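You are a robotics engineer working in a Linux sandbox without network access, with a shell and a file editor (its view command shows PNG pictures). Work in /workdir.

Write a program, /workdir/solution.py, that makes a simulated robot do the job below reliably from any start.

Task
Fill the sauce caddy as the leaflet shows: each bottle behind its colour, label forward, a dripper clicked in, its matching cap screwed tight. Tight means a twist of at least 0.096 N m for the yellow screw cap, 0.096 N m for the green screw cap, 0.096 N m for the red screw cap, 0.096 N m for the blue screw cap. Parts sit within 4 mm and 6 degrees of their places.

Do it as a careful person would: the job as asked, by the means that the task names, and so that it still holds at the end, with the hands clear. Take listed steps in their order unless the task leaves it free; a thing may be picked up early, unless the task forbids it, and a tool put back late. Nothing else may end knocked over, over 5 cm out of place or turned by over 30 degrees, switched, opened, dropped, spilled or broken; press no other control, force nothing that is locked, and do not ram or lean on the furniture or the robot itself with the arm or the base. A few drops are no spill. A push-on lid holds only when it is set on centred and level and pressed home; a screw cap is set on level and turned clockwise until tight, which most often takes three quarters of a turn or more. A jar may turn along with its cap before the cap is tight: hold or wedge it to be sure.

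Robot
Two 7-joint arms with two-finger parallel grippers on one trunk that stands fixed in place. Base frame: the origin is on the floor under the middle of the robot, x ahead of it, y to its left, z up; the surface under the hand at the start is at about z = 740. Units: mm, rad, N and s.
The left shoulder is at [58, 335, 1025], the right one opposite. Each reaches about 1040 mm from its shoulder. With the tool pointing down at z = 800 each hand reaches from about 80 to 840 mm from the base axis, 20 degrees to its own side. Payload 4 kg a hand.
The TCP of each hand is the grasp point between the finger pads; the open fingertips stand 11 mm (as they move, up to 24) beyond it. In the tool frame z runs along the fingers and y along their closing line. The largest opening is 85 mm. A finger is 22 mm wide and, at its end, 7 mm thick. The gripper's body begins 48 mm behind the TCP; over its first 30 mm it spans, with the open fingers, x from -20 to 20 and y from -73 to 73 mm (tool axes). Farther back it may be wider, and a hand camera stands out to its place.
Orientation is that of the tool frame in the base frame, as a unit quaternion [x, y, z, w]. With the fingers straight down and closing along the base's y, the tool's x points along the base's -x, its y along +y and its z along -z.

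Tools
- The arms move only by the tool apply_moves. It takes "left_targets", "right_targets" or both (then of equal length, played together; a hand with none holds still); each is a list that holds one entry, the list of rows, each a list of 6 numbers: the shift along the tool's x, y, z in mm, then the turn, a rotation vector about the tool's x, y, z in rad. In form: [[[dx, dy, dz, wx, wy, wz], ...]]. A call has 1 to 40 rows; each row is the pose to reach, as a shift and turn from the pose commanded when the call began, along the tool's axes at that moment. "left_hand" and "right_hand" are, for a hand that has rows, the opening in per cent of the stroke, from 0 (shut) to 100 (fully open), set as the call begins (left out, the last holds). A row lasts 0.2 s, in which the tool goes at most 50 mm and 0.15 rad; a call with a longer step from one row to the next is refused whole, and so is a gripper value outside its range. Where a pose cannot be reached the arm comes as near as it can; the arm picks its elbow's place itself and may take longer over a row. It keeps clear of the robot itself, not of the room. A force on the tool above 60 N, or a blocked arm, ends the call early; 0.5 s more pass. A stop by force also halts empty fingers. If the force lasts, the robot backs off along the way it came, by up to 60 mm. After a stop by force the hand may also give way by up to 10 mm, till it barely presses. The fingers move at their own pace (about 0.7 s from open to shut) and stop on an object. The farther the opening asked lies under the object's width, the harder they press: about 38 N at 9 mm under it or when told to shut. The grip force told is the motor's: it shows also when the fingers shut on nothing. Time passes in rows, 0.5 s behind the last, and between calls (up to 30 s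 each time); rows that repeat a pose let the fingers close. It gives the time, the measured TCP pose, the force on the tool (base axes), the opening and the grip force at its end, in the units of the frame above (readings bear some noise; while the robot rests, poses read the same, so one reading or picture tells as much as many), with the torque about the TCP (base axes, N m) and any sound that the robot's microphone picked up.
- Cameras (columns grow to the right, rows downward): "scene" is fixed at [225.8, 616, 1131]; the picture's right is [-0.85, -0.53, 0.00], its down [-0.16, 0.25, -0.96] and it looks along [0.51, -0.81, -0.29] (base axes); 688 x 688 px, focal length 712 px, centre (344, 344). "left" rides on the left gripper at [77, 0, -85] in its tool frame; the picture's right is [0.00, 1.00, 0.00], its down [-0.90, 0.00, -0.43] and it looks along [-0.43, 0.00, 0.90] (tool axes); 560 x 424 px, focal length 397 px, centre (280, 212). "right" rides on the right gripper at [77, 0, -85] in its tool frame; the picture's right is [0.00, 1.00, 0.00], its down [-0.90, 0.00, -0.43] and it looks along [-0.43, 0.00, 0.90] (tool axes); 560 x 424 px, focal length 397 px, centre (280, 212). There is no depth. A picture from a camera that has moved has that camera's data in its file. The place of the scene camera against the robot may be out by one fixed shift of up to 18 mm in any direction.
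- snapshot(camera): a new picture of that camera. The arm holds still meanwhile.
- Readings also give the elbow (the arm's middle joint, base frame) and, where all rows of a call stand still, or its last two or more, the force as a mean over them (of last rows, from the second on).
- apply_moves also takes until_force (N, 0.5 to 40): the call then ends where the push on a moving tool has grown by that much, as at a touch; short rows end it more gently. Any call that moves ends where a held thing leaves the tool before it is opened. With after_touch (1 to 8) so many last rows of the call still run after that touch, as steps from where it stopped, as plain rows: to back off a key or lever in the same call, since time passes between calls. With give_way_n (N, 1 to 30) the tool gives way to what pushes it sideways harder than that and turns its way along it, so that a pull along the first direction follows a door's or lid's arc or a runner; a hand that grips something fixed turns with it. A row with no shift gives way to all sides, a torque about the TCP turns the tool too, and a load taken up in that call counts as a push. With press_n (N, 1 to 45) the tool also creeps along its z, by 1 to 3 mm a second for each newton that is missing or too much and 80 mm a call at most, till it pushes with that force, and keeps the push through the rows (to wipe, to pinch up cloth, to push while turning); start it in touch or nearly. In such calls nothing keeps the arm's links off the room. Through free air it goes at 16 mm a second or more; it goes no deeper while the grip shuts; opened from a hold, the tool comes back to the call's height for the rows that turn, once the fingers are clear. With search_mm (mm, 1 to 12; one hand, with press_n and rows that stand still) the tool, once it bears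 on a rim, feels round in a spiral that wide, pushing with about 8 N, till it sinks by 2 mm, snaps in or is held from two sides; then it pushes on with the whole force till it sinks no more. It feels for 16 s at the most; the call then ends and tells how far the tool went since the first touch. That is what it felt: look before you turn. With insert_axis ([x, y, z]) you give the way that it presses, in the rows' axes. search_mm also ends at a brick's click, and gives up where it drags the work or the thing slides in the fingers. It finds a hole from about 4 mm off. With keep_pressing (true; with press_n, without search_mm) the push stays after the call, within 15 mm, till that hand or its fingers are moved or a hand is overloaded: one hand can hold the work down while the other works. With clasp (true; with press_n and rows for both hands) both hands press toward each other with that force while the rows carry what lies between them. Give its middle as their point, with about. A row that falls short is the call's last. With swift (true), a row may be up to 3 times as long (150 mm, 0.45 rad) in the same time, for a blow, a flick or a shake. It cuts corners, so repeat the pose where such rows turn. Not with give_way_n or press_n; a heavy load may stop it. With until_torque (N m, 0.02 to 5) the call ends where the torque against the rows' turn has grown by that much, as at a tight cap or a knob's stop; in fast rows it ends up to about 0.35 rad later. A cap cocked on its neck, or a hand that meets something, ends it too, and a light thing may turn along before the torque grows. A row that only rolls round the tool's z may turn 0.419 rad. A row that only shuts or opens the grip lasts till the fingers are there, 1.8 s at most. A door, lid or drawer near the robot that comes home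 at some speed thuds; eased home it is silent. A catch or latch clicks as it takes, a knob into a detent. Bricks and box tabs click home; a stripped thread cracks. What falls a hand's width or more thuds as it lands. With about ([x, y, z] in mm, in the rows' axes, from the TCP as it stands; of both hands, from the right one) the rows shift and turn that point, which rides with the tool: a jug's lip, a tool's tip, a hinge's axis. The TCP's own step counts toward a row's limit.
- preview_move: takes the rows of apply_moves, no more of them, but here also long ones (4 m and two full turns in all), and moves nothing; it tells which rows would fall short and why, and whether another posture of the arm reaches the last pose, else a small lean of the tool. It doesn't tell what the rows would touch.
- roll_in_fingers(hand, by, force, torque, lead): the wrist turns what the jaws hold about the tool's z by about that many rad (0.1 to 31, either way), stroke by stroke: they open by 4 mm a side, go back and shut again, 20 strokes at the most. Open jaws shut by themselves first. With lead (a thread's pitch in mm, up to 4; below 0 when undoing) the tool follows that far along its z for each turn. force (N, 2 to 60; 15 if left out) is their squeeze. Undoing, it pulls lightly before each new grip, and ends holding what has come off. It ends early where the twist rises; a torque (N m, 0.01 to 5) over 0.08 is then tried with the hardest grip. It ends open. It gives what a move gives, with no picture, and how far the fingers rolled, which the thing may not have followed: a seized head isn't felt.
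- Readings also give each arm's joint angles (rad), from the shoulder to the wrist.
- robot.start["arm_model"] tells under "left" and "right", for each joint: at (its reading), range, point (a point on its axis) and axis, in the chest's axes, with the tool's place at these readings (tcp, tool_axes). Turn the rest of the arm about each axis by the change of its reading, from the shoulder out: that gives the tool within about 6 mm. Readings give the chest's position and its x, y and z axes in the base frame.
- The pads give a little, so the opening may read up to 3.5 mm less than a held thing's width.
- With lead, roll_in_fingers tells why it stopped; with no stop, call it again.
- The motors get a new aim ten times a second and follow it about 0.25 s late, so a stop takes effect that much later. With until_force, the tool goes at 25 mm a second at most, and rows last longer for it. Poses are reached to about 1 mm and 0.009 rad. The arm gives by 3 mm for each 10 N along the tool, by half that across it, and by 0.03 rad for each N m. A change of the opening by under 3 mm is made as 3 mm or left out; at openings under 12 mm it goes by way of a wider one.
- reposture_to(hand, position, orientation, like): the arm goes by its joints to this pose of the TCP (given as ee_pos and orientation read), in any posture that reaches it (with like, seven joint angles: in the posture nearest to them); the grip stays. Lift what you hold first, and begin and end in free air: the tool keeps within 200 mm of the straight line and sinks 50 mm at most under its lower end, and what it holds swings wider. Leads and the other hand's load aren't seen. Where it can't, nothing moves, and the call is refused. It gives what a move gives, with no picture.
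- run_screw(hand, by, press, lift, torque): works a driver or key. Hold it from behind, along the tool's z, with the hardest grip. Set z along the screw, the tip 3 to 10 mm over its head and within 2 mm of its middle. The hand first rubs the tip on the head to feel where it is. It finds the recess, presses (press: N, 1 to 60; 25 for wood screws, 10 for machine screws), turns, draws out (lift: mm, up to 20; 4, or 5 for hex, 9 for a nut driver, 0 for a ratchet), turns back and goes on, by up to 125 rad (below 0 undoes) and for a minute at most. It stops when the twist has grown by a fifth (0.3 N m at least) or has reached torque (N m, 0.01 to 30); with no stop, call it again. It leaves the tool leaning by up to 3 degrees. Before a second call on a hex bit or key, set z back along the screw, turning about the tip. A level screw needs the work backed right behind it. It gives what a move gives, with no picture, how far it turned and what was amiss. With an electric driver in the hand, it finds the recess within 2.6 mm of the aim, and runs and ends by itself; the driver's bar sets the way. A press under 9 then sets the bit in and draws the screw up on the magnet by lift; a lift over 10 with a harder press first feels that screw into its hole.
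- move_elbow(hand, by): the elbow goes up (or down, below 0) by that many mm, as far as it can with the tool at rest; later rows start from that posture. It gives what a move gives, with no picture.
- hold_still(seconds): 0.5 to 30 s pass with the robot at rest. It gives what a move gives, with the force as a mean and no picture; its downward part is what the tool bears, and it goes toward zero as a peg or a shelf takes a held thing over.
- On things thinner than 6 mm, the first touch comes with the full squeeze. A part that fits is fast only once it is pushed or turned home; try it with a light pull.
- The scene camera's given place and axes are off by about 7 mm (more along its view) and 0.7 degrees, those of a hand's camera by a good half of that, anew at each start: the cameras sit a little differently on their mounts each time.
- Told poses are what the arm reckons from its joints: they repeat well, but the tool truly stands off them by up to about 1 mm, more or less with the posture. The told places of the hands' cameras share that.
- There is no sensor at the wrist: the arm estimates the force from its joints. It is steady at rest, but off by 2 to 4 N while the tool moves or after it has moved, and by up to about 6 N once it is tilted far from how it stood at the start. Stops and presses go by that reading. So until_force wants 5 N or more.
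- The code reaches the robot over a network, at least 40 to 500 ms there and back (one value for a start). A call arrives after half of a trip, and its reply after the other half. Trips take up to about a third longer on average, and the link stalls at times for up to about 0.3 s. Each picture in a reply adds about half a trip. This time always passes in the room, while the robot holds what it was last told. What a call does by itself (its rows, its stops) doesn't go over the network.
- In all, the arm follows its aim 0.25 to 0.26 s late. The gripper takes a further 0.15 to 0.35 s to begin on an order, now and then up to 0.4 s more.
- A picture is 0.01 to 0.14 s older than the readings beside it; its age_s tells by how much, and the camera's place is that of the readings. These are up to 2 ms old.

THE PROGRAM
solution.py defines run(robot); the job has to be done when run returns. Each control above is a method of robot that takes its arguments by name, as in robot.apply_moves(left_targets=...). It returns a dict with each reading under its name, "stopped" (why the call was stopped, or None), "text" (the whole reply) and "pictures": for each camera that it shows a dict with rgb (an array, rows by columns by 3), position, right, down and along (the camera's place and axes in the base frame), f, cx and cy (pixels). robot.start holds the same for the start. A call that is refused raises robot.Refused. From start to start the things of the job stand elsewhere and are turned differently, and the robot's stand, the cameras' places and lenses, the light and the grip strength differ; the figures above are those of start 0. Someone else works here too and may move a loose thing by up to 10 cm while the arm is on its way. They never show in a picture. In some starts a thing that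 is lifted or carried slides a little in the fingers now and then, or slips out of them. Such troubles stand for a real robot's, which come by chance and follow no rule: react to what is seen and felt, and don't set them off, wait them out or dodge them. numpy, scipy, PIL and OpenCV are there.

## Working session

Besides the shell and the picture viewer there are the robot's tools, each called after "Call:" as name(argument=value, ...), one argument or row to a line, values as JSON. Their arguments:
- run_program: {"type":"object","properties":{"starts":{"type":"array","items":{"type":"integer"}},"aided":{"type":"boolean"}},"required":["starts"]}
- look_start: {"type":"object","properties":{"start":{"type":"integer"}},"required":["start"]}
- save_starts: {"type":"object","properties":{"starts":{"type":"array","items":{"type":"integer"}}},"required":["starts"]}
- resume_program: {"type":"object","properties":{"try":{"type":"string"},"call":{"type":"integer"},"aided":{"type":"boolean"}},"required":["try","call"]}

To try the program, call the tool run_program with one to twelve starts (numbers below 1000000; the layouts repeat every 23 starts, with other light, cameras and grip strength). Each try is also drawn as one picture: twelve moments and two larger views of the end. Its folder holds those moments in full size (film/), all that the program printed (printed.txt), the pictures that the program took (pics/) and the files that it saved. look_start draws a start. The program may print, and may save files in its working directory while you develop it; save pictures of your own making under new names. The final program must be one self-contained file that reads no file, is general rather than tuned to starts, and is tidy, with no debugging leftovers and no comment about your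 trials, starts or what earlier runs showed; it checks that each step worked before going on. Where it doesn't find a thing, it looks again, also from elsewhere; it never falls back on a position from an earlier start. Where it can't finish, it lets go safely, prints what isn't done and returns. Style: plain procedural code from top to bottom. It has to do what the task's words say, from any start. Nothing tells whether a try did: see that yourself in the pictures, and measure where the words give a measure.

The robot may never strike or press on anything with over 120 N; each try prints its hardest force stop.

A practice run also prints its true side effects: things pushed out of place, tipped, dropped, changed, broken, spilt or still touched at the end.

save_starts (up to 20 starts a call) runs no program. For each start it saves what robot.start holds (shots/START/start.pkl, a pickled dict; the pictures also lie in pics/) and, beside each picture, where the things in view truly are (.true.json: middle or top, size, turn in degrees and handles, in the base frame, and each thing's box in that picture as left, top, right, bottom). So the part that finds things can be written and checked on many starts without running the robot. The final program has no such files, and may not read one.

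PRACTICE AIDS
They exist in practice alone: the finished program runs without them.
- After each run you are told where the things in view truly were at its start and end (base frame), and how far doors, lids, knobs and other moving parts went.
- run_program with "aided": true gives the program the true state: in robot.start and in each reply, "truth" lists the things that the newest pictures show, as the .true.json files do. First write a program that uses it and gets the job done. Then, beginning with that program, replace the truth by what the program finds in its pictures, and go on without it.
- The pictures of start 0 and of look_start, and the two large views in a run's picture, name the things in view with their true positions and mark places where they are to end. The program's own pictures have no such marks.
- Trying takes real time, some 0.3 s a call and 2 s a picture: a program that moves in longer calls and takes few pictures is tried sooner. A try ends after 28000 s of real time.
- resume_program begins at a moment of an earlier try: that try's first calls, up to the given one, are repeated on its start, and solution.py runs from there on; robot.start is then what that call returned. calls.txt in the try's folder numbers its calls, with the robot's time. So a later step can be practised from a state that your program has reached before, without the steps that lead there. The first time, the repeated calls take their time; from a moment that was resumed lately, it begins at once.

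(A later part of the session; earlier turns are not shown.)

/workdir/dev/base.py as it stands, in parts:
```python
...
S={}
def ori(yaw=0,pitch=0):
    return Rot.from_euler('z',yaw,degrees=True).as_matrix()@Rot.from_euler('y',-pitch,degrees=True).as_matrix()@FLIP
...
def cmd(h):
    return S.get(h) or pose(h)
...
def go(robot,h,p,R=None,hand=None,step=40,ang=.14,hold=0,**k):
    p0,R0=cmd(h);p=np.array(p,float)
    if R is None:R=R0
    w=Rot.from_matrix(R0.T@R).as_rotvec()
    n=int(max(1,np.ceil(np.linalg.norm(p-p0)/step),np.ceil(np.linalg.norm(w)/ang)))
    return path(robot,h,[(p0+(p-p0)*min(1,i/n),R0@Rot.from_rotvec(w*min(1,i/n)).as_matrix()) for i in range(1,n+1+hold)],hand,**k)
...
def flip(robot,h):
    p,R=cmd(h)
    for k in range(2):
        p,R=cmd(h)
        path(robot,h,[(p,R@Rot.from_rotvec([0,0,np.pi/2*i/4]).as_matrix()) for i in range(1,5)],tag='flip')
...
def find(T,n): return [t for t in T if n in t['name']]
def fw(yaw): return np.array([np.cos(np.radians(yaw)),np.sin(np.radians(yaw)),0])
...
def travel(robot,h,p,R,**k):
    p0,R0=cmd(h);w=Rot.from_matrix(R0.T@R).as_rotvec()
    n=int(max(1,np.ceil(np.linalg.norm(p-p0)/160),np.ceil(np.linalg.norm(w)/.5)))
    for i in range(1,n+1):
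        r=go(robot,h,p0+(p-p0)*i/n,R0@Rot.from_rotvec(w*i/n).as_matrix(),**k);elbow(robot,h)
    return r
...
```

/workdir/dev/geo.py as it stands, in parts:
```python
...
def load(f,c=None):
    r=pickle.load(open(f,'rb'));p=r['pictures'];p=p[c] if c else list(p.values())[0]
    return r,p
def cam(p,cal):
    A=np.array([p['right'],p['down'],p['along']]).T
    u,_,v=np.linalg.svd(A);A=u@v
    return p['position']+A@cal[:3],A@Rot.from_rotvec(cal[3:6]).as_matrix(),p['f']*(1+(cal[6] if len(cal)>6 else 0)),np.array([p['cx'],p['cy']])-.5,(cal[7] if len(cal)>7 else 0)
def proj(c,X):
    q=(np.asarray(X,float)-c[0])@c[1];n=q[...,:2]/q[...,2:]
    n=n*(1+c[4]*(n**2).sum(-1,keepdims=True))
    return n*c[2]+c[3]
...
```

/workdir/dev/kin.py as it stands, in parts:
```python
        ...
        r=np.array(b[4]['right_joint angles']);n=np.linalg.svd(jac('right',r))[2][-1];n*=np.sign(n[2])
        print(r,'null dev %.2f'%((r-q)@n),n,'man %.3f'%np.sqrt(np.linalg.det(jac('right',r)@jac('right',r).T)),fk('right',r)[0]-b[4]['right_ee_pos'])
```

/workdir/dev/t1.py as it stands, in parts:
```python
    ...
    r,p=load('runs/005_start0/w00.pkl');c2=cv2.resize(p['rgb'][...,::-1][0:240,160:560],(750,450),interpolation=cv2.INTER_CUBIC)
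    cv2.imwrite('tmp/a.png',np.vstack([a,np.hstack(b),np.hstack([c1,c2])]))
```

```bash
cd /workdir; cat > dev/t2.py <<'E'
from geo import *
L=pickle.load(open('runs/012_start0/log.pkl','rb'))
G=[l for l in L if l[0]=='grip']
out=[]
for n,g,ax in(('side',G[0],0),('front52',G[1],1),('front24',G[1],1)):
    r,p=load(f'runs/012_start0/{n}.pkl');c=cam(p,np.zeros(6))
    P=np.array(g[4]['right_ee_pos']);R=Rot.from_quat(g[4]['right_orientation']).as_matrix()
    s=2.5;j,i=np.mgrid[:700,:550]
    X=P+((i-275)/s)[...,None]*R[:,ax]+((j-600)/s)[...,None]*R[:,2]
    uv=proj(c,X).astype(np.float32);im=cv2.remap(p['rgb'],uv[...,0],uv[...,1],cv2.INTER_CUBIC)[...,::-1]
    im=(255*(im/255)**.5).astype(np.uint8).copy()
    for k in range(-100,101,20):
        x=int(275+k*s);cv2.line(im,(x,0),(x,700),(0,255,255));cv2.putText(im,str(k),(x+1,12),0,.35,(0,0,255))
    for k in range(-220,41,20):
        y=int(600+k*s);cv2.line(im,(0,y),(550,y),(0,255,255));cv2.putText(im,str(k),(0,y-2),0,.35,(0,0,255))
    out.append(im)
cv2.imwrite('tmp/a.png',np.hstack(out))
E
python3 dev/t2.py
```

```text
(no output)
```

View /workdir/tmp/a.png

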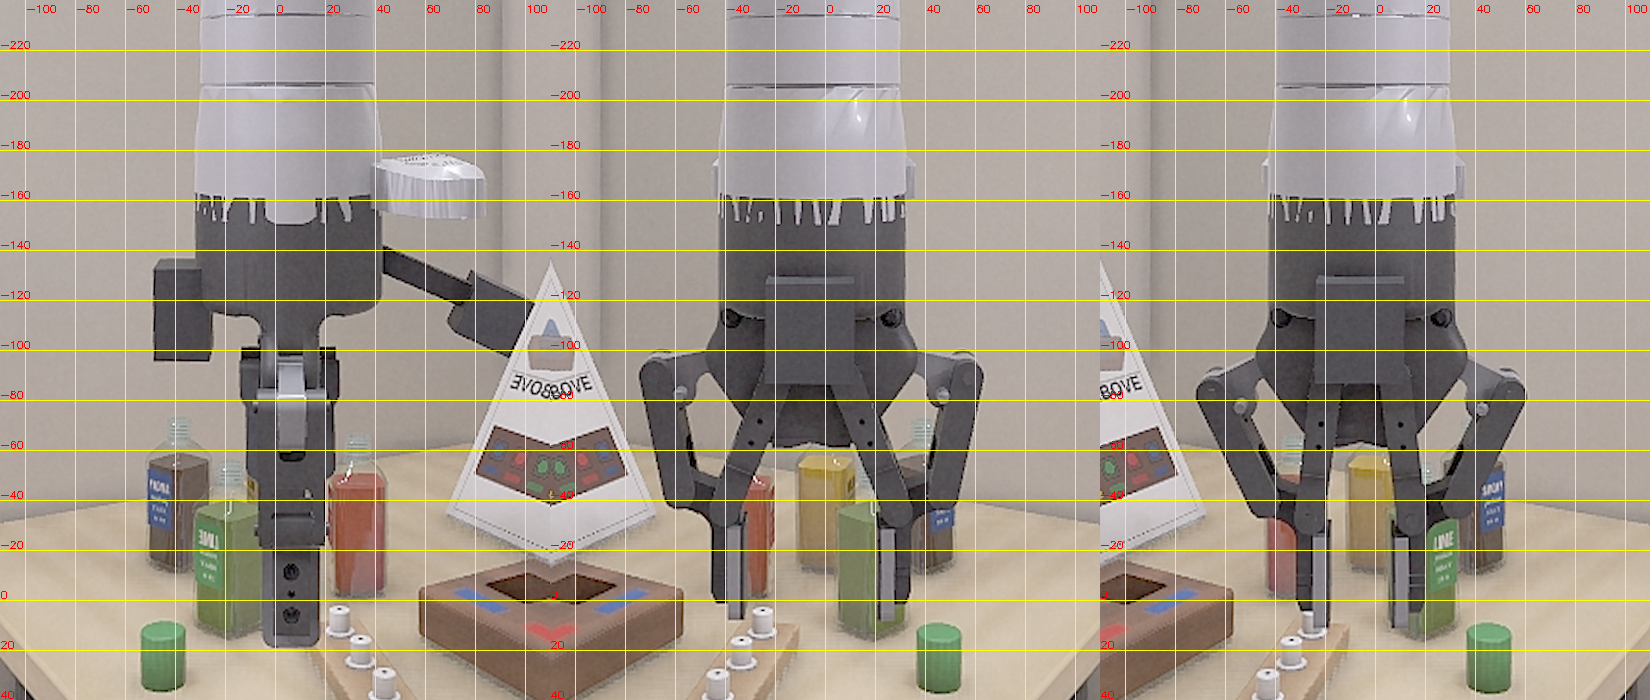

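```bash
cd /workdir; df -h . | tail -1; cat dev/base.py > solution.py; cat >> solution.py <<'E'
def rep(*a):pass
def snap(robot,name):
    r=robot.snapshot(camera='right');p=dict(r['pictures']['right']);p['rgb']=cv2.imencode('.png',p['rgb'])[1]
    S.setdefault('pics',{})[name]=(p,S['r']['right_ee_pos'],S['r']['right_orientation'],S['r']['right_gripper_width'])
def run(robot):
    S['r']=robot.start;T=robot.start['truth']
    h='right'
    go(robot,'left',[300,330,1200])
    flip(robot,h)
    for n,p,y,t in[('V0',[560,-270,1020],0,42),('V1',[680,-260,1040],0,25),('V2',[680,-70,1050],0,25),('V3',[670,90,1030],25,32),('V4',[770,20,960],25,42)]:
        travel(robot,h,np.array(p,float),ori(y,t),hand=100);snap(robot,n)
    c=find(T,'sauce caddy')[0];a=c['yaw']+90;c=np.array(c['centre'])*[1,1,0]
    for n,f,l,z,y,t in[('C0',-50,40,880,15,45),('C1',-50,-40,850,-10,45),('C2',-110,0,900,0,48)]:
        p=c+f*fw(a)+l*fw(a+90)
        travel(robot,h,p+900*Z,ori(a+y,t));go(robot,h,p+z*Z);snap(robot,n);go(robot,h,p+905*Z)
    for b in find(T,'bottle'):
        travel(robot,h,np.array(b['centre'])*[1,1,0]+905*Z-12*fw(0),ori(0,42));snap(robot,b['name'])
    go(robot,h,cmd(h)[0]+20*Z)
    for b in find(T,'screw cap')+find(T,'white')[1:2]:
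        p=np.array(b['centre'])*[1,1,0]
        travel(robot,h,p+925*Z-8*fw(20),ori(20,42));go(robot,h,p+880*Z-8*fw(20));snap(robot,b['name'])
    pickle.dump((S['pics'],T),open('scan.pkl','wb'))
E
```

```text
/dev/vda        252G  1.7G   80G   3% /
```

Call:
run_program(
  starts=[1,2,3,4,5,6,7,8],
  aided=true,
)

```text
start 1: the program ran to its end; ended at 75 s after 61 calls; force stops 0; side effects: none; picture: runs/013_start1/film.png
truly, at the start (base frame, mm): sauce caddy middle [762.0, 15.0, 758.0], turned -94.0 degrees; yellow-label bottle middle [775.0, -286.0, 798.0], turned -104.0 degrees; green-label bottle middle [573.0, -182.0, 798.0], turned -91.0 degrees; red-label bottle middle [687.0, -174.0, 798.0], turned -100.0 degrees; blue-label bottle middle [674.0, -330.0, 798.0], turned -88.0 degrees; white dripper middle [637.0, 143.0, 760.0], turned -1.0 degrees; yellow screw cap middle [575.0, 70.0, 757.0], turned 19.0 degrees; white dripper middle [637.0, 95.0, 760.0], turned -1.0 degrees; green screw cap middle [565.0, -91.0, 757.0], turned 31.0 degrees; white dripper middle [636.0, 47.0, 760.0], turned -1.0 degrees; red screw cap middle [566.0, 176.0, 757.0], turned 10.0 degrees; white dripper middle [635.0, -1.0, 760.0], turned -1.0 degrees; blue screw cap middle [637.0, -115.0, 757.0], turned 6.0 degrees; dripper stand middle [636.0, 71.0, 748.0], turned -91.0 degrees
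truly, at the end (base frame, mm): sauce caddy middle [762.0, 15.0, 758.0], turned -94.0 degrees; yellow-label bottle middle [775.0, -286.0, 798.0], turned -104.0 degrees; green-label bottle middle [573.0, -182.0, 798.0], turned -91.0 degrees; red-label bottle middle [687.0, -174.0, 798.0], turned -100.0 degrees; blue-label bottle middle [674.0, -330.0, 798.0], turned -88.0 degrees; white dripper middle [637.0, 143.0, 760.0], turned -1.0 degrees; yellow screw cap middle [575.0, 70.0, 757.0], turned 19.0 degrees; white dripper middle [637.0, 95.0, 760.0], turned -1.0 degrees; green screw cap middle [565.0, -91.0, 757.0], turned 31.0 degrees; white dripper middle [636.0, 47.0, 760.0], turned -1.0 degrees; red screw cap middle [566.0, 176.0, 757.0], turned 10.0 degrees; white dripper middle [635.0, -1.0, 760.0], turned -1.0 degrees; blue screw cap middle [637.0, -115.0, 757.0], turned 6.0 degrees; dripper stand middle [636.0, 71.0, 748.0], turned -91.0 degrees; sauce caddy leaflet middle [950.0, -106.0, 873.0], turned -88.0 degrees

start 2: the program ran to its end; ended at 65 s after 60 calls; force stops 0; side effects: none; picture: runs/013_start2/film.png
truly, at the start (base frame, mm): sauce caddy middle [782.0, 1.0, 758.0], turned -93.0 degrees; yellow-label bottle middle [736.0, -321.0, 798.0], turned -120.0 degrees; green-label bottle middle [571.0, -146.0, 798.0], turned -106.0 degrees; red-label bottle middle [697.0, -201.0, 798.0], turned -54.0 degrees; blue-label bottle middle [608.0, -220.0, 798.0], turned -103.0 degrees; white dripper middle [649.0, 151.0, 760.0], turned 12.0 degrees; yellow screw cap middle [582.0, 43.0, 757.0], turned -21.0 degrees; white dripper middle [659.0, 104.0, 760.0], turned 12.0 degrees; green screw cap middle [659.0,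 -85.0, 757.0], turned -22.0 degrees; white dripper middle [669.0, 57.0, 760.0], turned 12.0 degrees; red screw cap middle [583.0, 152.0, 757.0], turned 28.0 degrees; white dripper middle [679.0, 10.0, 760.0], turned 12.0 degrees; blue screw cap middle [555.0, -26.0, 757.0], turned 14.0 degrees; dripper stand middle [664.0, 80.0, 748.0], turned -78.0 degrees
truly, at the end (base frame, mm): sauce caddy middle [782.0, 1.0, 758.0], turned -93.0 degrees; yellow-label bottle middle [736.0, -321.0, 798.0], turned -120.0 degrees; green-label bottle middle [571.0, -146.0, 798.0], turned -106.0 degrees; red-label bottle middle [697.0, -201.0, 798.0], turned -54.0 degrees; blue-label bottle middle [608.0, -220.0, 798.0], turned -103.0 degrees; white dripper middle [649.0, 151.0, 760.0], turned 12.0 degrees; yellow screw cap middle [582.0, 43.0, 757.0], turned -21.0 degrees; white dripper middle [659.0, 104.0, 760.0], turned 12.0 degrees; green screw cap middle [659.0, -85.0, 757.0], turned -22.0 degrees; white dripper middle [669.0, 57.0, 760.0], turned 12.0 degrees; red screw cap middle [583.0, 152.0, 757.0], turned 28.0 degrees; white dripper middle [679.0, 10.0, 760.0], turned 12.0 degrees; blue screw cap middle [555.0, -26.0, 757.0], turned 14.0 degrees; dripper stand middle [664.0, 80.0, 748.0], turned -78.0 degrees; sauce caddy leaflet middle [990.0, -148.0, 873.0], turned -91.0 degrees
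  elbow 35 -> 59 [142.9, -50.0, 1327.9]

start 3: the program ran to its end; ended at 78 s after 60 calls; force stops 0; side effects: none; picture: runs/013_start3/film.png
truly, at the start (base frame, mm): sauce caddy middle [772.0, 29.0, 758.0], turned -94.0 degrees; yellow-label bottle middle [762.0, -267.0, 798.0], turned -73.0 degrees; green-label bottle middle [628.0, -156.0, 798.0], turned -59.0 degrees; red-label bottle middle [709.0, -184.0, 798.0], turned -109.0 degrees; blue-label bottle middle [609.0, -315.0, 798.0], turned -129.0 degrees; white dripper middle [637.0, 163.0, 760.0], turned 2.0 degrees; yellow screw cap middle [635.0, -41.0, 757.0], turned -12.0 degrees; white dripper middle [639.0, 115.0, 760.0], turned 2.0 degrees; green screw cap middle [635.0, -94.0, 757.0], turned 15.0 degrees; white dripper middle [641.0, 67.0, 760.0], turned 2.0 degrees; red screw cap middle [582.0, 172.0, 757.0], turned -20.0 degrees; white dripper middle [644.0, 19.0, 760.0], turned 2.0 degrees; blue screw cap middle [559.0, -46.0, 757.0], turned -7.0 degrees; dripper stand middle [640.0, 91.0, 748.0], turned -88.0 degrees
truly, at the end (base frame, mm): sauce caddy middle [772.0, 29.0, 758.0], turned -94.0 degrees; yellow-label bottle middle [762.0, -267.0, 798.0], turned -73.0 degrees; green-label bottle middle [628.0, -156.0, 798.0], turned -59.0 degrees; red-label bottle middle [709.0, -184.0, 798.0], turned -109.0 degrees; blue-label bottle middle [609.0, -315.0, 798.0], turned -129.0 degrees; white dripper middle [637.0, 163.0, 760.0], turned 2.0 degrees; yellow screw cap middle [635.0, -41.0, 757.0], turned -12.0 degrees; white dripper middle [639.0, 115.0, 760.0], turned 2.0 degrees; green screw cap middle [635.0, -94.0, 757.0], turned 15.0 degrees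; white dripper middle [641.0, 67.0, 760.0], turned 2.0 degrees; red screw cap middle [582.0, 172.0, 757.0], turned -20.0 degrees; white dripper middle [644.0, 19.0, 760.0], turned 2.0 degrees; blue screw cap middle [559.0, -46.0, 757.0], turned -7.0 degrees; dripper stand middle [640.0, 91.0, 748.0], turned -88.0 degrees; sauce caddy leaflet middle [993.0, -92.0, 873.0], turned -93.0 degrees
  elbow 30 -> 61 [147.0, -44.0, 1322.0]

start 4: the program ran to its end; ended at 72 s after 61 calls; force stops 0; side effects: none; picture: runs/013_start4/film.png
truly, at the start (base frame, mm): sauce caddy middle [796.0, 31.0, 758.0], turned -79.0 degrees; yellow-label bottle middle [779.0, -280.0, 798.0], turned -66.0 degrees; green-label bottle middle [652.0, -128.0, 798.0], turned -102.0 degrees; red-label bottle middle [695.0, -225.0, 798.0], turned -86.0 degrees; blue-label bottle middle [586.0, -301.0, 798.0], turned -116.0 degrees; white dripper middle [665.0, 100.0, 760.0], turned -4.0 degrees; yellow screw cap middle [544.0, 73.0, 757.0], turned -1.0 degrees; white dripper middle [661.0, 52.0, 760.0], turned -4.0 degrees; green screw cap middle [574.0, -151.0, 757.0], turned 14.0 degrees; white dripper middle [658.0, 4.0, 760.0], turned -4.0 degrees; red screw cap middle [646.0, 181.0, 757.0], turned -8.0 degrees; white dripper middle [655.0, -44.0, 760.0], turned -4.0 degrees; blue screw cap middle [549.0, -1.0, 757.0], turned -23.0 degrees; dripper stand middle [660.0, 28.0, 748.0], turned -94.0 degrees
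truly, at the end (base frame, mm): sauce caddy middle [796.0, 31.0, 758.0], turned -79.0 degrees; yellow-label bottle middle [779.0, -280.0, 798.0], turned -66.0 degrees; green-label bottle middle [652.0, -128.0, 798.0], turned -102.0 degrees; red-label bottle middle [695.0, -225.0, 798.0], turned -86.0 degrees; blue-label bottle middle [586.0, -301.0, 798.0], turned -116.0 degrees; white dripper middle [665.0, 100.0, 760.0], turned -4.0 degrees; yellow screw cap middle [544.0, 73.0, 757.0], turned -1.0 degrees; white dripper middle [661.0, 52.0, 760.0], turned -4.0 degrees; green screw cap middle [574.0, -151.0, 757.0], turned 14.0 degrees; white dripper middle [658.0, 4.0, 760.0], turned -4.0 degrees; red screw cap middle [646.0, 181.0, 757.0], turned -8.0 degrees; white dripper middle [655.0, -44.0, 760.0], turned -4.0 degrees; blue screw cap middle [549.0, -1.0, 757.0], turned -23.0 degrees; dripper stand middle [660.0, 28.0, 748.0], turned -94.0 degrees; sauce caddy leaflet middle [1004.0, -66.0, 873.0], turned -86.0 degrees
  elbow 24 -> 63 [119.1, -50.1, 1334.0]

start 5: the program ran to its end; ended at 60 s after 59 calls; force stops 0; side effects: none; picture: runs/013_start5/film.png
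truly, at the start (base frame, mm): sauce caddy middle [765.0, 10.0, 758.0], turned -90.0 degrees; yellow-label bottle middle [753.0, -296.0, 798.0], turned -61.0 degrees; green-label bottle middle [576.0, -140.0, 798.0], turned -117.0 degrees; red-label bottle middle [758.0, -213.0, 798.0], turned -111.0 degrees; blue-label bottle middle [679.0, -231.0, 798.0], turned -82.0 degrees; white dripper middle [644.0, 134.0, 760.0], turned -5.0 degrees; yellow screw cap middle [548.0, 39.0, 757.0], turned 12.0 degrees; white dripper middle [640.0, 86.0, 760.0], turned -5.0 degrees; green screw cap middle [601.0, -78.0, 757.0], turned 6.0 degrees; white dripper middle [636.0, 39.0, 760.0], turned -5.0 degrees; red screw cap middle [557.0, 136.0, 757.0], turned -1.0 degrees; white dripper middle [632.0, -9.0, 760.0], turned -5.0 degrees; blue screw cap middle [568.0, -25.0, 757.0], turned 15.0 degrees; dripper stand middle [638.0, 62.0, 748.0], turned -95.0 degrees
truly, at the end (base frame, mm): sauce caddy middle [765.0, 10.0, 758.0], turned -90.0 degrees; yellow-label bottle middle [753.0, -296.0, 798.0], turned -61.0 degrees; green-label bottle middle [576.0, -140.0, 798.0], turned -117.0 degrees; red-label bottle middle [758.0, -213.0, 798.0], turned -111.0 degrees; blue-label bottle middle [679.0, -231.0, 798.0], turned -82.0 degrees; white dripper middle [644.0, 134.0, 760.0], turned -5.0 degrees; yellow screw cap middle [548.0, 39.0, 757.0], turned 12.0 degrees; white dripper middle [640.0, 86.0, 760.0], turned -5.0 degrees; green screw cap middle [601.0, -78.0, 757.0], turned 6.0 degrees; white dripper middle [636.0, 39.0, 760.0], turned -5.0 degrees; red screw cap middle [557.0, 136.0, 757.0], turned -1.0 degrees; white dripper middle [632.0, -9.0, 760.0], turned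 -5.0 degrees; blue screw cap middle [568.0, -25.0, 757.0], turned 15.0 degrees; dripper stand middle [638.0, 62.0, 748.0], turned -95.0 degrees; sauce caddy leaflet middle [993.0, -34.0, 873.0], turned -85.0 degrees
  elbow 35 -> 58 [142.0, -52.0, 1330.1]

start 6: the program ran to its end; ended at 57 s after 58 calls; force stops 0; side effects: none; picture: runs/013_start6/film.png
truly, at the start (base frame, mm): sauce caddy middle [770.0, 6.0, 758.0], turned -97.0 degrees; yellow-label bottle middle [714.0, -305.0, 798.0], turned -63.0 degrees; green-label bottle middle [594.0, -187.0, 798.0], turned -88.0 degrees; red-label bottle middle [711.0, -209.0, 798.0], turned -104.0 degrees; blue-label bottle middle [562.0, -250.0, 798.0], turned -100.0 degrees; white dripper middle [633.0, 94.0, 760.0], turned 7.0 degrees; yellow screw cap middle [574.0, 51.0, 757.0], turned -9.0 degrees; white dripper middle [640.0, 47.0, 760.0], turned 7.0 degrees; green screw cap middle [612.0, -117.0, 757.0], turned -3.0 degrees; white dripper middle [646.0, -1.0, 760.0], turned 7.0 degrees; red screw cap middle [570.0, 116.0, 757.0], turned 2.0 degrees; white dripper middle [652.0, -49.0, 760.0], turned 7.0 degrees; blue screw cap middle [550.0, -28.0, 757.0], turned 0.0 degrees; dripper stand middle [643.0, 23.0, 748.0], turned -83.0 degrees
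truly, at the end (base frame, mm): sauce caddy middle [770.0, 6.0, 758.0], turned -97.0 degrees; yellow-label bottle middle [714.0, -305.0, 798.0], turned -63.0 degrees; green-label bottle middle [594.0, -187.0, 798.0], turned -88.0 degrees; red-label bottle middle [711.0, -209.0, 798.0], turned -104.0 degrees; blue-label bottle middle [562.0, -250.0, 798.0], turned -100.0 degrees; white dripper middle [633.0, 94.0, 760.0], turned 7.0 degrees; yellow screw cap middle [574.0, 51.0, 757.0], turned -9.0 degrees; white dripper middle [640.0, 47.0, 760.0], turned 7.0 degrees; green screw cap middle [612.0, -117.0, 757.0], turned -3.0 degrees; white dripper middle [646.0, -1.0, 760.0], turned 7.0 degrees; red screw cap middle [570.0, 116.0, 757.0], turned 2.0 degrees; white dripper middle [652.0, -49.0, 760.0], turned 7.0 degrees; blue screw cap middle [550.0, -28.0, 757.0], turned 0.0 degrees; dripper stand middle [643.0, 23.0, 748.0], turned -83.0 degrees; sauce caddy leaflet middle [996.0, -74.0, 873.0], turned -90.0 degrees

start 7: the program ran to its end; ended at 85 s after 59 calls; force stops 0; side effects: none; picture: runs/013_start7/film.png
truly, at the start (base frame, mm): sauce caddy middle [792.0, 12.0, 758.0], turned -79.0 degrees; yellow-label bottle middle [731.0, -255.0, 798.0], turned -85.0 degrees; green-label bottle middle [569.0, -131.0, 798.0], turned -116.0 degrees; red-label bottle middle [658.0, -205.0, 798.0], turned -69.0 degrees; blue-label bottle middle [731.0, -316.0, 798.0], turned -94.0 degrees; white dripper middle [646.0, 90.0, 760.0], turned 9.0 degrees; yellow screw cap middle [654.0, 158.0, 757.0], turned 13.0 degrees; white dripper middle [654.0, 43.0, 760.0], turned 9.0 degrees; green screw cap middle [557.0, -68.0, 757.0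], turned 13.0 degrees; white dripper middle [661.0, -5.0, 760.0], turned 9.0 degrees; red screw cap middle [548.0, 54.0, 757.0], turned -14.0 degrees; white dripper middle [669.0, -52.0, 760.0], turned 9.0 degrees; blue screw cap middle [652.0, -109.0, 757.0], turned 8.0 degrees; dripper stand middle [658.0, 19.0, 748.0], turned -81.0 degrees
truly, at the end (base frame, mm): sauce caddy middle [792.0, 12.0, 758.0], turned -79.0 degrees; yellow-label bottle middle [731.0, -255.0, 798.0], turned -85.0 degrees; green-label bottle middle [569.0, -131.0, 798.0], turned -116.0 degrees; red-label bottle middle [658.0, -205.0, 798.0], turned -69.0 degrees; blue-label bottle middle [731.0, -316.0, 798.0], turned -94.0 degrees; white dripper middle [646.0, 90.0, 760.0], turned 9.0 degrees; yellow screw cap middle [654.0, 158.0, 757.0], turned 13.0 degrees; white dripper middle [654.0, 43.0, 760.0], turned 9.0 degrees; green screw cap middle [557.0, -68.0, 757.0], turned 13.0 degrees; white dripper middle [661.0, -5.0, 760.0], turned 9.0 degrees; red screw cap middle [548.0, 54.0, 757.0], turned -14.0 degrees; white dripper middle [669.0, -52.0, 760.0], turned 9.0 degrees; blue screw cap middle [652.0, -109.0, 757.0], turned 8.0 degrees; dripper stand middle [658.0, 19.0, 748.0], turned -81.0 degrees; sauce caddy leaflet middle [1009.0, -35.0, 873.0], turned -89.0 degrees
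  elbow 29 -> 59 [142.9, -48.9, 1327.0]

start 8: the program ran to its end; ended at 60 s after 59 calls; force stops 0; side effects: none; picture: runs/013_start8/film.png
truly, at the start (base frame, mm): sauce caddy middle [766.0, 32.0, 758.0], turned -92.0 degrees; yellow-label bottle middle [723.0, -296.0, 798.0], turned -112.0 degrees; green-label bottle middle [663.0, -141.0, 798.0], turned -80.0 degrees; red-label bottle middle [714.0, -213.0, 798.0], turned -117.0 degrees; blue-label bottle middle [584.0, -295.0, 798.0], turned -62.0 degrees; white dripper middle [640.0, 75.0, 760.0], turned 1.0 degrees; yellow screw cap middle [651.0, 147.0, 757.0], turned 14.0 degrees; white dripper middle [641.0, 27.0, 760.0], turned 1.0 degrees; green screw cap middle [569.0, -85.0, 757.0], turned -38.0 degrees; white dripper middle [642.0, -21.0, 760.0], turned 1.0 degrees; red screw cap middle [549.0, 50.0, 757.0], turned 6.0 degrees; white dripper middle [643.0, -69.0, 760.0], turned 1.0 degrees; blue screw cap middle [571.0, -32.0, 757.0], turned -13.0 degrees; dripper stand middle [641.0, 3.0, 748.0], turned -89.0 degrees
truly, at the end (base frame, mm): sauce caddy middle [766.0, 32.0, 758.0], turned -92.0 degrees; yellow-label bottle middle [723.0, -296.0, 798.0], turned -112.0 degrees; green-label bottle middle [663.0, -141.0, 798.0], turned -80.0 degrees; red-label bottle middle [714.0, -213.0, 798.0], turned -117.0 degrees; blue-label bottle middle [584.0, -295.0, 798.0], turned -62.0 degrees; white dripper middle [640.0, 75.0, 760.0], turned 1.0 degrees; yellow screw cap middle [651.0, 147.0, 757.0], turned 14.0 degrees; white dripper middle [641.0, 27.0, 760.0], turned 1.0 degrees; green screw cap middle [569.0, -85.0, 757.0], turned -38.0 degrees; white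 dripper middle [642.0, -21.0, 760.0], turned 1.0 degrees; red screw cap middle [549.0, 50.0, 757.0], turned 6.0 degrees; white dripper middle [643.0, -69.0, 760.0], turned 1.0 degrees; blue screw cap middle [571.0, -32.0, 757.0], turned -13.0 degrees; dripper stand middle [641.0, 3.0, 748.0], turned -89.0 degrees; sauce caddy leaflet middle [989.0, -129.0, 873.0], turned -99.0 degrees
  elbow 26 -> 63 [118.0, -53.0, 1336.9]
```

```bash
cd /workdir; ls; ls dev runs tmp; cat dev/base.py; cat dev/geo.py
```

```text
dev
pics
runs
shots
solution.py
start0
tmp
dev:
base.py
geo.py
kin.py
layouts.py
m.py
reach.py
t1.py
t2.py

runs:
002_start1
004_start0
005_start0
006_start0
007_start0
008_start0
009_start0
010_start0
011_start0
012_start0
013_start1
013_start2
013_start3
013_start4
013_start5
013_start6
013_start7
013_start8

tmp:
a.png
cal0.npy
lay.txt
lay0.png
lay1.png
sc0.png
sc1.png
import numpy as np, cv2, pickle, time
from scipy.spatial.transform import Rotation as Rot
np.set_printoptions(precision=2,suppress=True,linewidth=200)
FLIP=np.diag([1.,-1,-1])
S={}
def ori(yaw=0,pitch=0):
    return Rot.from_euler('z',yaw,degrees=True).as_matrix()@Rot.from_euler('y',-pitch,degrees=True).as_matrix()@FLIP
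def pose(h):
    r=S['r'];return np.array(r[h+'_ee_pos']),Rot.from_quat(r[h+'_orientation']).as_matrix()
def cmd(h):
    return S.get(h) or pose(h)
def rep(tag,h,r,p=None,R=None):
    q,Q=pose(h)
    e='' if p is None else 'err %s %s'%(q-p,np.degrees(Rot.from_matrix(Q@R.T).as_rotvec()))
    extra=[l for l in r['text'].split('\n') if not l.startswith(('left','right','chest','clock','truth'))]
    extra=[l[:110] for l in extra if not l.startswith(('stopped','hardest','stops so'))]
    S.setdefault('log',[]).append((tag,h,p,R,{k:v for k,v in r.items() if k not in('pictures','truth')}));pickle.dump(S['log'],open('log.pkl','wb'))
    if S.get('joints'):
        print(tag,h[0],q,e,np.array(r[h+'_joint angles']),r[h+'_elbow'],r['clock'],(r['stopped'] or '')[:70],extra or '');return
    print(tag,h[0],q,e,'F',r[h+'_ft_force'],'T',r[h+'_ft_torque'],'w',r[h+'_gripper_width'],r[h+'_finger_force'],'t',r['clock'],(r['stopped'] or '')[11:60],extra or '')
def path(robot,h,poses,hand=None,tag='go',free=True,**k):
    p0,R0=cmd(h)
    rows=[[float(x) for x in np.r_[R0.T@(np.array(p)-p0),Rot.from_matrix(R0.T@R).as_rotvec()]] for p,R in poses]
    if hand is not None:k[h+'_hand']=hand
    r=robot.apply_moves(**{h+'_targets':[rows]},**k);S['r']=r
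    p,R=poses[-1];p=np.array(p,float)
    q,Q=pose(h)
    if r['stopped'] and "row's line" in r['stopped'] and np.linalg.norm(p-p0)>.5:
        t=(q-p0)@(p-p0)/((p-p0)@(p-p0));S[h]=(p0+t*(p-p0),R)
    elif r['stopped'] or 'press_n' in k or (free and np.linalg.norm(q-p)>2): S[h]=(q,Q)
    else: S[h]=(p,R)
    rep(tag,h,r,p,R)
    return r
def go(robot,h,p,R=None,hand=None,step=40,ang=.14,hold=0,**k):
    p0,R0=cmd(h);p=np.array(p,float)
    if R is None:R=R0
    w=Rot.from_matrix(R0.T@R).as_rotvec()
    n=int(max(1,np.ceil(np.linalg.norm(p-p0)/step),np.ceil(np.linalg.norm(w)/ang)))
    return path(robot,h,[(p0+(p-p0)*min(1,i/n),R0@Rot.from_rotvec(w*min(1,i/n)).as_matrix()) for i in range(1,n+1+hold)],hand,**k)
def grip(robot,h,mm,hold=4):
    return go(robot,h,*cmd(h),hand=float(np.clip(mm/85*100,0,100)),hold=hold,tag='grip')
def flip(robot,h):
    p,R=cmd(h)
    for k in range(2):
        p,R=cmd(h)
        path(robot,h,[(p,R@Rot.from_rotvec([0,0,np.pi/2*i/4]).as_matrix()) for i in range(1,5)],tag='flip')
def snap(robot,c,name):
    r=robot.snapshot(camera=c)
    pic=r['pictures'][c]
    pickle.dump(dict(r),open(name+'.pkl','wb'))
    cv2.imwrite(name+'.png',pic['rgb'][...,::-1])
    return r
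def find(T,n): return [t for t in T if n in t['name']]
def fw(yaw): return np.array([np.cos(np.radians(yaw)),np.sin(np.radians(yaw)),0])
Z=np.array([0,0,1.])
CY=-2.28
def pocket(i): return np.array([805.2,36.2,0])+8*fw(CY)+(102-68*i)*fw(CY+90)
def down_axis(h): return [float(x) for x in cmd(h)[1].T@-Z]
def tr(robot,n):
    r=robot.snapshot(camera='scene')
    for t in find(r['truth'],n):print('   TRUE',t['name'],t['centre'],t['yaw'],t['tilt'],t['foot_top_z'],{k:v for k,v in t.items() if k not in('name','centre','yaw','tilt','foot_top_z','size','box')} or '')

def swivel(h):
    p,R=pose(h);sg=1 if h=='right' else -1
    s=np.array([58,-335*sg,1025.]);w=p-309.5*R[:,2];a=(w-s)/np.linalg.norm(w-s)
    e=np.array(S['r'][h+'_elbow'])-s;e-=a*(e@a);up=Z-a*a[2];up/=np.linalg.norm(up)
    return np.degrees(np.arctan2(sg*e@np.cross(up,a),e@up)),np.linalg.norm(e)
def elbow(robot,h,want=55):
    a,rad=swivel(h)
    if 3<a<want-15:
        r=robot.move_elbow(hand=h,by=float(rad*(np.cos(np.radians(want))-np.cos(np.radians(a)))));S['r']=r
        print('  elbow',round(a),'->',round(swivel(h)[0]),r[h+'_elbow'])
    elif a<=3: print('  ELBOW OUT',a)
def travel(robot,h,p,R,**k):
    p0,R0=cmd(h);w=Rot.from_matrix(R0.T@R).as_rotvec()
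    n=int(max(1,np.ceil(np.linalg.norm(p-p0)/160),np.ceil(np.linalg.norm(w)/.5)))
    for i in range(1,n+1):
        r=go(robot,h,p0+(p-p0)*i/n,R0@Rot.from_rotvec(w*i/n).as_matrix(),**k);elbow(robot,h)
    return r
def settle(robot,h,p,above=(14,6,0),**k):
    for i,d in enumerate(above):
        e=pose(h)[0]-cmd(h)[0] if i else 0
        r=go(robot,h,p+d*Z-e,step=15 if i==0 else 6,hold=1,**k)
    print('   residual',pose(h)[0]-p)
    return r
def turn(robot,h,c,y0,y1,t,dz=0,n=None,back=6,**k):
    n=n or int(np.ceil(abs(y1-y0)/7))
    return path(robot,h,[(c-back*fw(y0+(y1-y0)*i/n)+Z*dz*i/n,ori(y0+(y1-y0)*i/n,t)) for i in range(1,n+1)],free=False,tag='turn %d'%y1,**k)
import numpy as np,cv2,pickle,glob
from scipy.spatial.transform import Rotation as Rot
from scipy.optimize import least_squares
from scipy import ndimage as ndi
np.set_printoptions(precision=2,suppress=True,linewidth=200)
def load(f,c=None):
    r=pickle.load(open(f,'rb'));p=r['pictures'];p=p[c] if c else list(p.values())[0]
    return r,p
def cam(p,cal):
    A=np.array([p['right'],p['down'],p['along']]).T
    u,_,v=np.linalg.svd(A);A=u@v
    return p['position']+A@cal[:3],A@Rot.from_rotvec(cal[3:6]).as_matrix(),p['f']*(1+(cal[6] if len(cal)>6 else 0)),np.array([p['cx'],p['cy']])-.5,(cal[7] if len(cal)>7 else 0)
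def proj(c,X):
    q=(np.asarray(X,float)-c[0])@c[1];n=q[...,:2]/q[...,2:]
    n=n*(1+c[4]*(n**2).sum(-1,keepdims=True))
    return n*c[2]+c[3]
def back(c,uv,z):
    n=(np.asarray(uv,float)-c[3])/c[2];d=np.concatenate([n,np.ones(n.shape[:-1]+(1,))],-1)@c[1].T
    return c[0]+d*((z-c[0][2])/d[...,2:])
def hole(p,uv,r):
    g=p['rgb'].astype(float).mean(2);u,v=np.round(uv).astype(int);R=int(r*4)
    if not(R<u<559-R and R<v<423-R):return
    s=ndi.gaussian_filter(g,r*2)-ndi.gaussian_filter(g,r*.7);w=s[v-R:v+R+1,u-R:u+R+1]
    j,i=np.unravel_index(w.argmax(),w.shape)
    if w.max()<15:return
    c=np.array([u-R+i,v-R+j],float)
    yy,xx=np.mgrid[:424,:560]
    for it in range(3):
        d=np.hypot(xx-c[0],yy-c[1]);m=d<r*1.5+1;bg=np.median(g[(d>r*1.5+1)&(d<r*1.5+3)])
        if bg<90:return
        wt=np.clip(.85*bg-g[m],0,.5*bg);c=np.array([xx[m]@wt,yy[m]@wt])/wt.sum()
    return c
if __name__=='__main__':
    D=np.array([[640,30,772],[654,-16,772],[668,-62,772],[682,-108,772.]])
    obs=[];cal=np.zeros(8)
    for f in sorted(glob.glob('runs/005_start0/[bw]*.pkl'))+sorted(glob.glob('runs/004_start0/a*.pkl')):
        r,p=load(f);c=cam(p,cal)
        for k in range(4):
            uv=proj(c,D[k]);dist=(D[k]-c[0])@c[1][:,2]
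            h=hole(p,uv,max(2,1.7*397/dist)) if dist>0 else None
            if h is not None:obs.append((f,p,k,h))
    def res(x,n=8):
        cal=x[:8].copy();cal[n:]=0
        return np.concatenate([proj(cam(p,cal),x[8:].reshape(4,3)[k])-h for f,p,k,h in obs])
    for n in(6,7,8):
        s=least_squares(res,np.r_[cal,D.ravel()],loss='soft_l1',f_scale=.5,args=(n,),x_scale=np.r_[1,1,1,[.003]*5,[1]*12])
        print(n,s.x[:3],np.degrees(s.x[3:6]),s.x[6:8]*100,s.cost);print(s.x[8:].reshape(4,3).ravel())
        if n==6:
            np.save('tmp/cal0.npy',s.x[:6])
            d={}
            for o,e in zip(obs,s.fun.reshape(-1,2)):d.setdefault(o[0][-7:-4],[]).append(e)
            for k,v in d.items():print(k,np.array(v).ravel())
```

```bash
cd /workdir; cat solution.py | sed -n '/def run/,$p'; cat dev/reach.py dev/m.py dev/kin.py
```

```text
def run(robot):
    S['r']=robot.start;T=robot.start['truth']
    h='right'
    go(robot,'left',[300,330,1200])
    flip(robot,h)
    for n,p,y,t in[('V0',[560,-270,1020],0,42),('V1',[680,-260,1040],0,25),('V2',[680,-70,1050],0,25),('V3',[670,90,1030],25,32),('V4',[770,20,960],25,42)]:
        travel(robot,h,np.array(p,float),ori(y,t),hand=100);snap(robot,n)
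    c=find(T,'sauce caddy')[0];a=c['yaw']+90;c=np.array(c['centre'])*[1,1,0]
    for n,f,l,z,y,t in[('C0',-50,40,880,15,45),('C1',-50,-40,850,-10,45),('C2',-110,0,900,0,48)]:
        p=c+f*fw(a)+l*fw(a+90)
        travel(robot,h,p+900*Z,ori(a+y,t));go(robot,h,p+z*Z);snap(robot,n);go(robot,h,p+905*Z)
    for b in find(T,'bottle'):
        travel(robot,h,np.array(b['centre'])*[1,1,0]+905*Z-12*fw(0),ori(0,42));snap(robot,b['name'])
    go(robot,h,cmd(h)[0]+20*Z)
    for b in find(T,'screw cap')+find(T,'white')[1:2]:
        p=np.array(b['centre'])*[1,1,0]
        travel(robot,h,p+925*Z-8*fw(20),ori(20,42));go(robot,h,p+880*Z-8*fw(20));snap(robot,b['name'])
    pickle.dump((S['pics'],T),open('scan.pkl','wb'))
import json,numpy as np
def truth(s):
    T={}
    for c in('scene','right','left'):
        for t in json.load(open(f'shots/{s}/pics/000_{c}.true.json'))['things']:
            T[(t['name'],tuple(t['centre']))]=t
    return list(T.values())
if __name__=='__main__':
  for th in (35,40,45,50,55):
    print('pitch',th)
    out={}
    for s in range(23):
        c=[t for t in truth(s) if t['name']=='sauce caddy'][0]
        a=np.radians(c['yaw']+90);f=np.array([np.cos(a),np.sin(a)]);l=np.array([-f[1],f[0]])
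        for i in range(4):
            p=np.array(c['centre'][:2])+13*f+(99-66*i)*l
            for h,sy in(('L',335),('R',-335)):
                ok=[]
                for y in range(-90,91):
                    b=a+np.radians(y);t=np.radians(th)
                    w=np.r_[p-310*np.sin(t)*np.array([np.cos(b),np.sin(b)]),885+310*np.cos(t)]
                    if np.linalg.norm(w-[58,sy,1025])<722: ok.append(y)
                out.setdefault((i,h),[]).append((min(ok),max(ok)) if ok else (99,-99))
    for k,v in out.items():
        v=np.array(v);print('  ',k,'worst',v[:,0].max(),v[:,1].min(),'median',np.median(v,0))
import cv2,numpy as np,sys
# usage: m.py out cols scale files...
out,cols,sc=sys.argv[1],int(sys.argv[2]),float(sys.argv[3])
ims=[cv2.imread(f) for f in sys.argv[4:]]
H=max(i.shape[0] for i in ims);W=max(i.shape[1] for i in ims)
T=[]
for f,i in zip(sys.argv[4:],ims):
    t=np.zeros((H,W,3),np.uint8);t[:i.shape[0],:i.shape[1]]=i
    t=cv2.resize(t,None,fx=sc,fy=sc,interpolation=cv2.INTER_AREA if sc<1 else cv2.INTER_CUBIC)
    cv2.putText(t,f.split('/')[-1][:-4],(3,12),0,.45,(255,255,255),1);T.append(t)
while len(T)%cols:T.append(T[0]*0)
cv2.imwrite(out,np.vstack([np.hstack(T[i:i+cols]) for i in range(0,len(T),cols)]))
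import numpy as np,pickle
from scipy.spatial.transform import Rotation as Rot
np.set_printoptions(precision=2,suppress=True,linewidth=200)
st=pickle.load(open('/workdir/shots/0/start.pkl','rb'))
def fk(h,q,st=st):
    m=st['arm_model'][h];R=np.eye(3);t=np.array(st['chest position']);P=[];A=[]
    for a,p,d in zip(np.array(m['axis']),np.array(m['point']),np.array(q)-m['at']):
        P.append(R@p+t);A.append(R@a);Q=Rot.from_rotvec(a/np.linalg.norm(a)*d).as_matrix()
        t=t+R@(p-Q@p);R=R@Q
    return R@m['tcp']+t,R@np.array(m['tool_axes']).T,np.array(P),np.array(A)
def jac(h,q):
    p,R,P,A=fk(h,q);return np.vstack([np.cross(A,p-P).T/1000,A.T])
def solve(h,q,p,R,n=4):
    q=np.array(q,float)
    for i in range(n):
        a,B,_,_=fk(h,q);e=np.r_[(p-a)/1000,Rot.from_matrix(R@B.T).as_rotvec()];J=jac(h,q)
        q=q+J.T@np.linalg.solve(J@J.T+1e-6*np.eye(6),e)
    return q
if __name__=='__main__':
    L=pickle.load(open('runs/007_start0/log.pkl','rb'))
    for a,b in zip(L[2:],L[3:]):
        if b[0]!='go':continue
        q=np.array(a[4]['right_joint angles']);p0,R0=a[2],a[3];w=Rot.from_matrix(R0.T@b[3]).as_rotvec()
        for t in np.linspace(0,1,40):q=solve('right',q,p0+(b[2]-p0)*t,R0@Rot.from_rotvec(w*t).as_matrix(),2)
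        r=np.array(b[4]['right_joint angles']);n=np.linalg.svd(jac('right',r))[2][-1];n*=np.sign(n[2])
        print(r,'null dev %.2f'%((r-q)@n),n,'man %.3f'%np.sqrt(np.linalg.det(jac('right',r)@jac('right',r).T)),fk('right',r)[0]-b[4]['right_ee_pos'])
```

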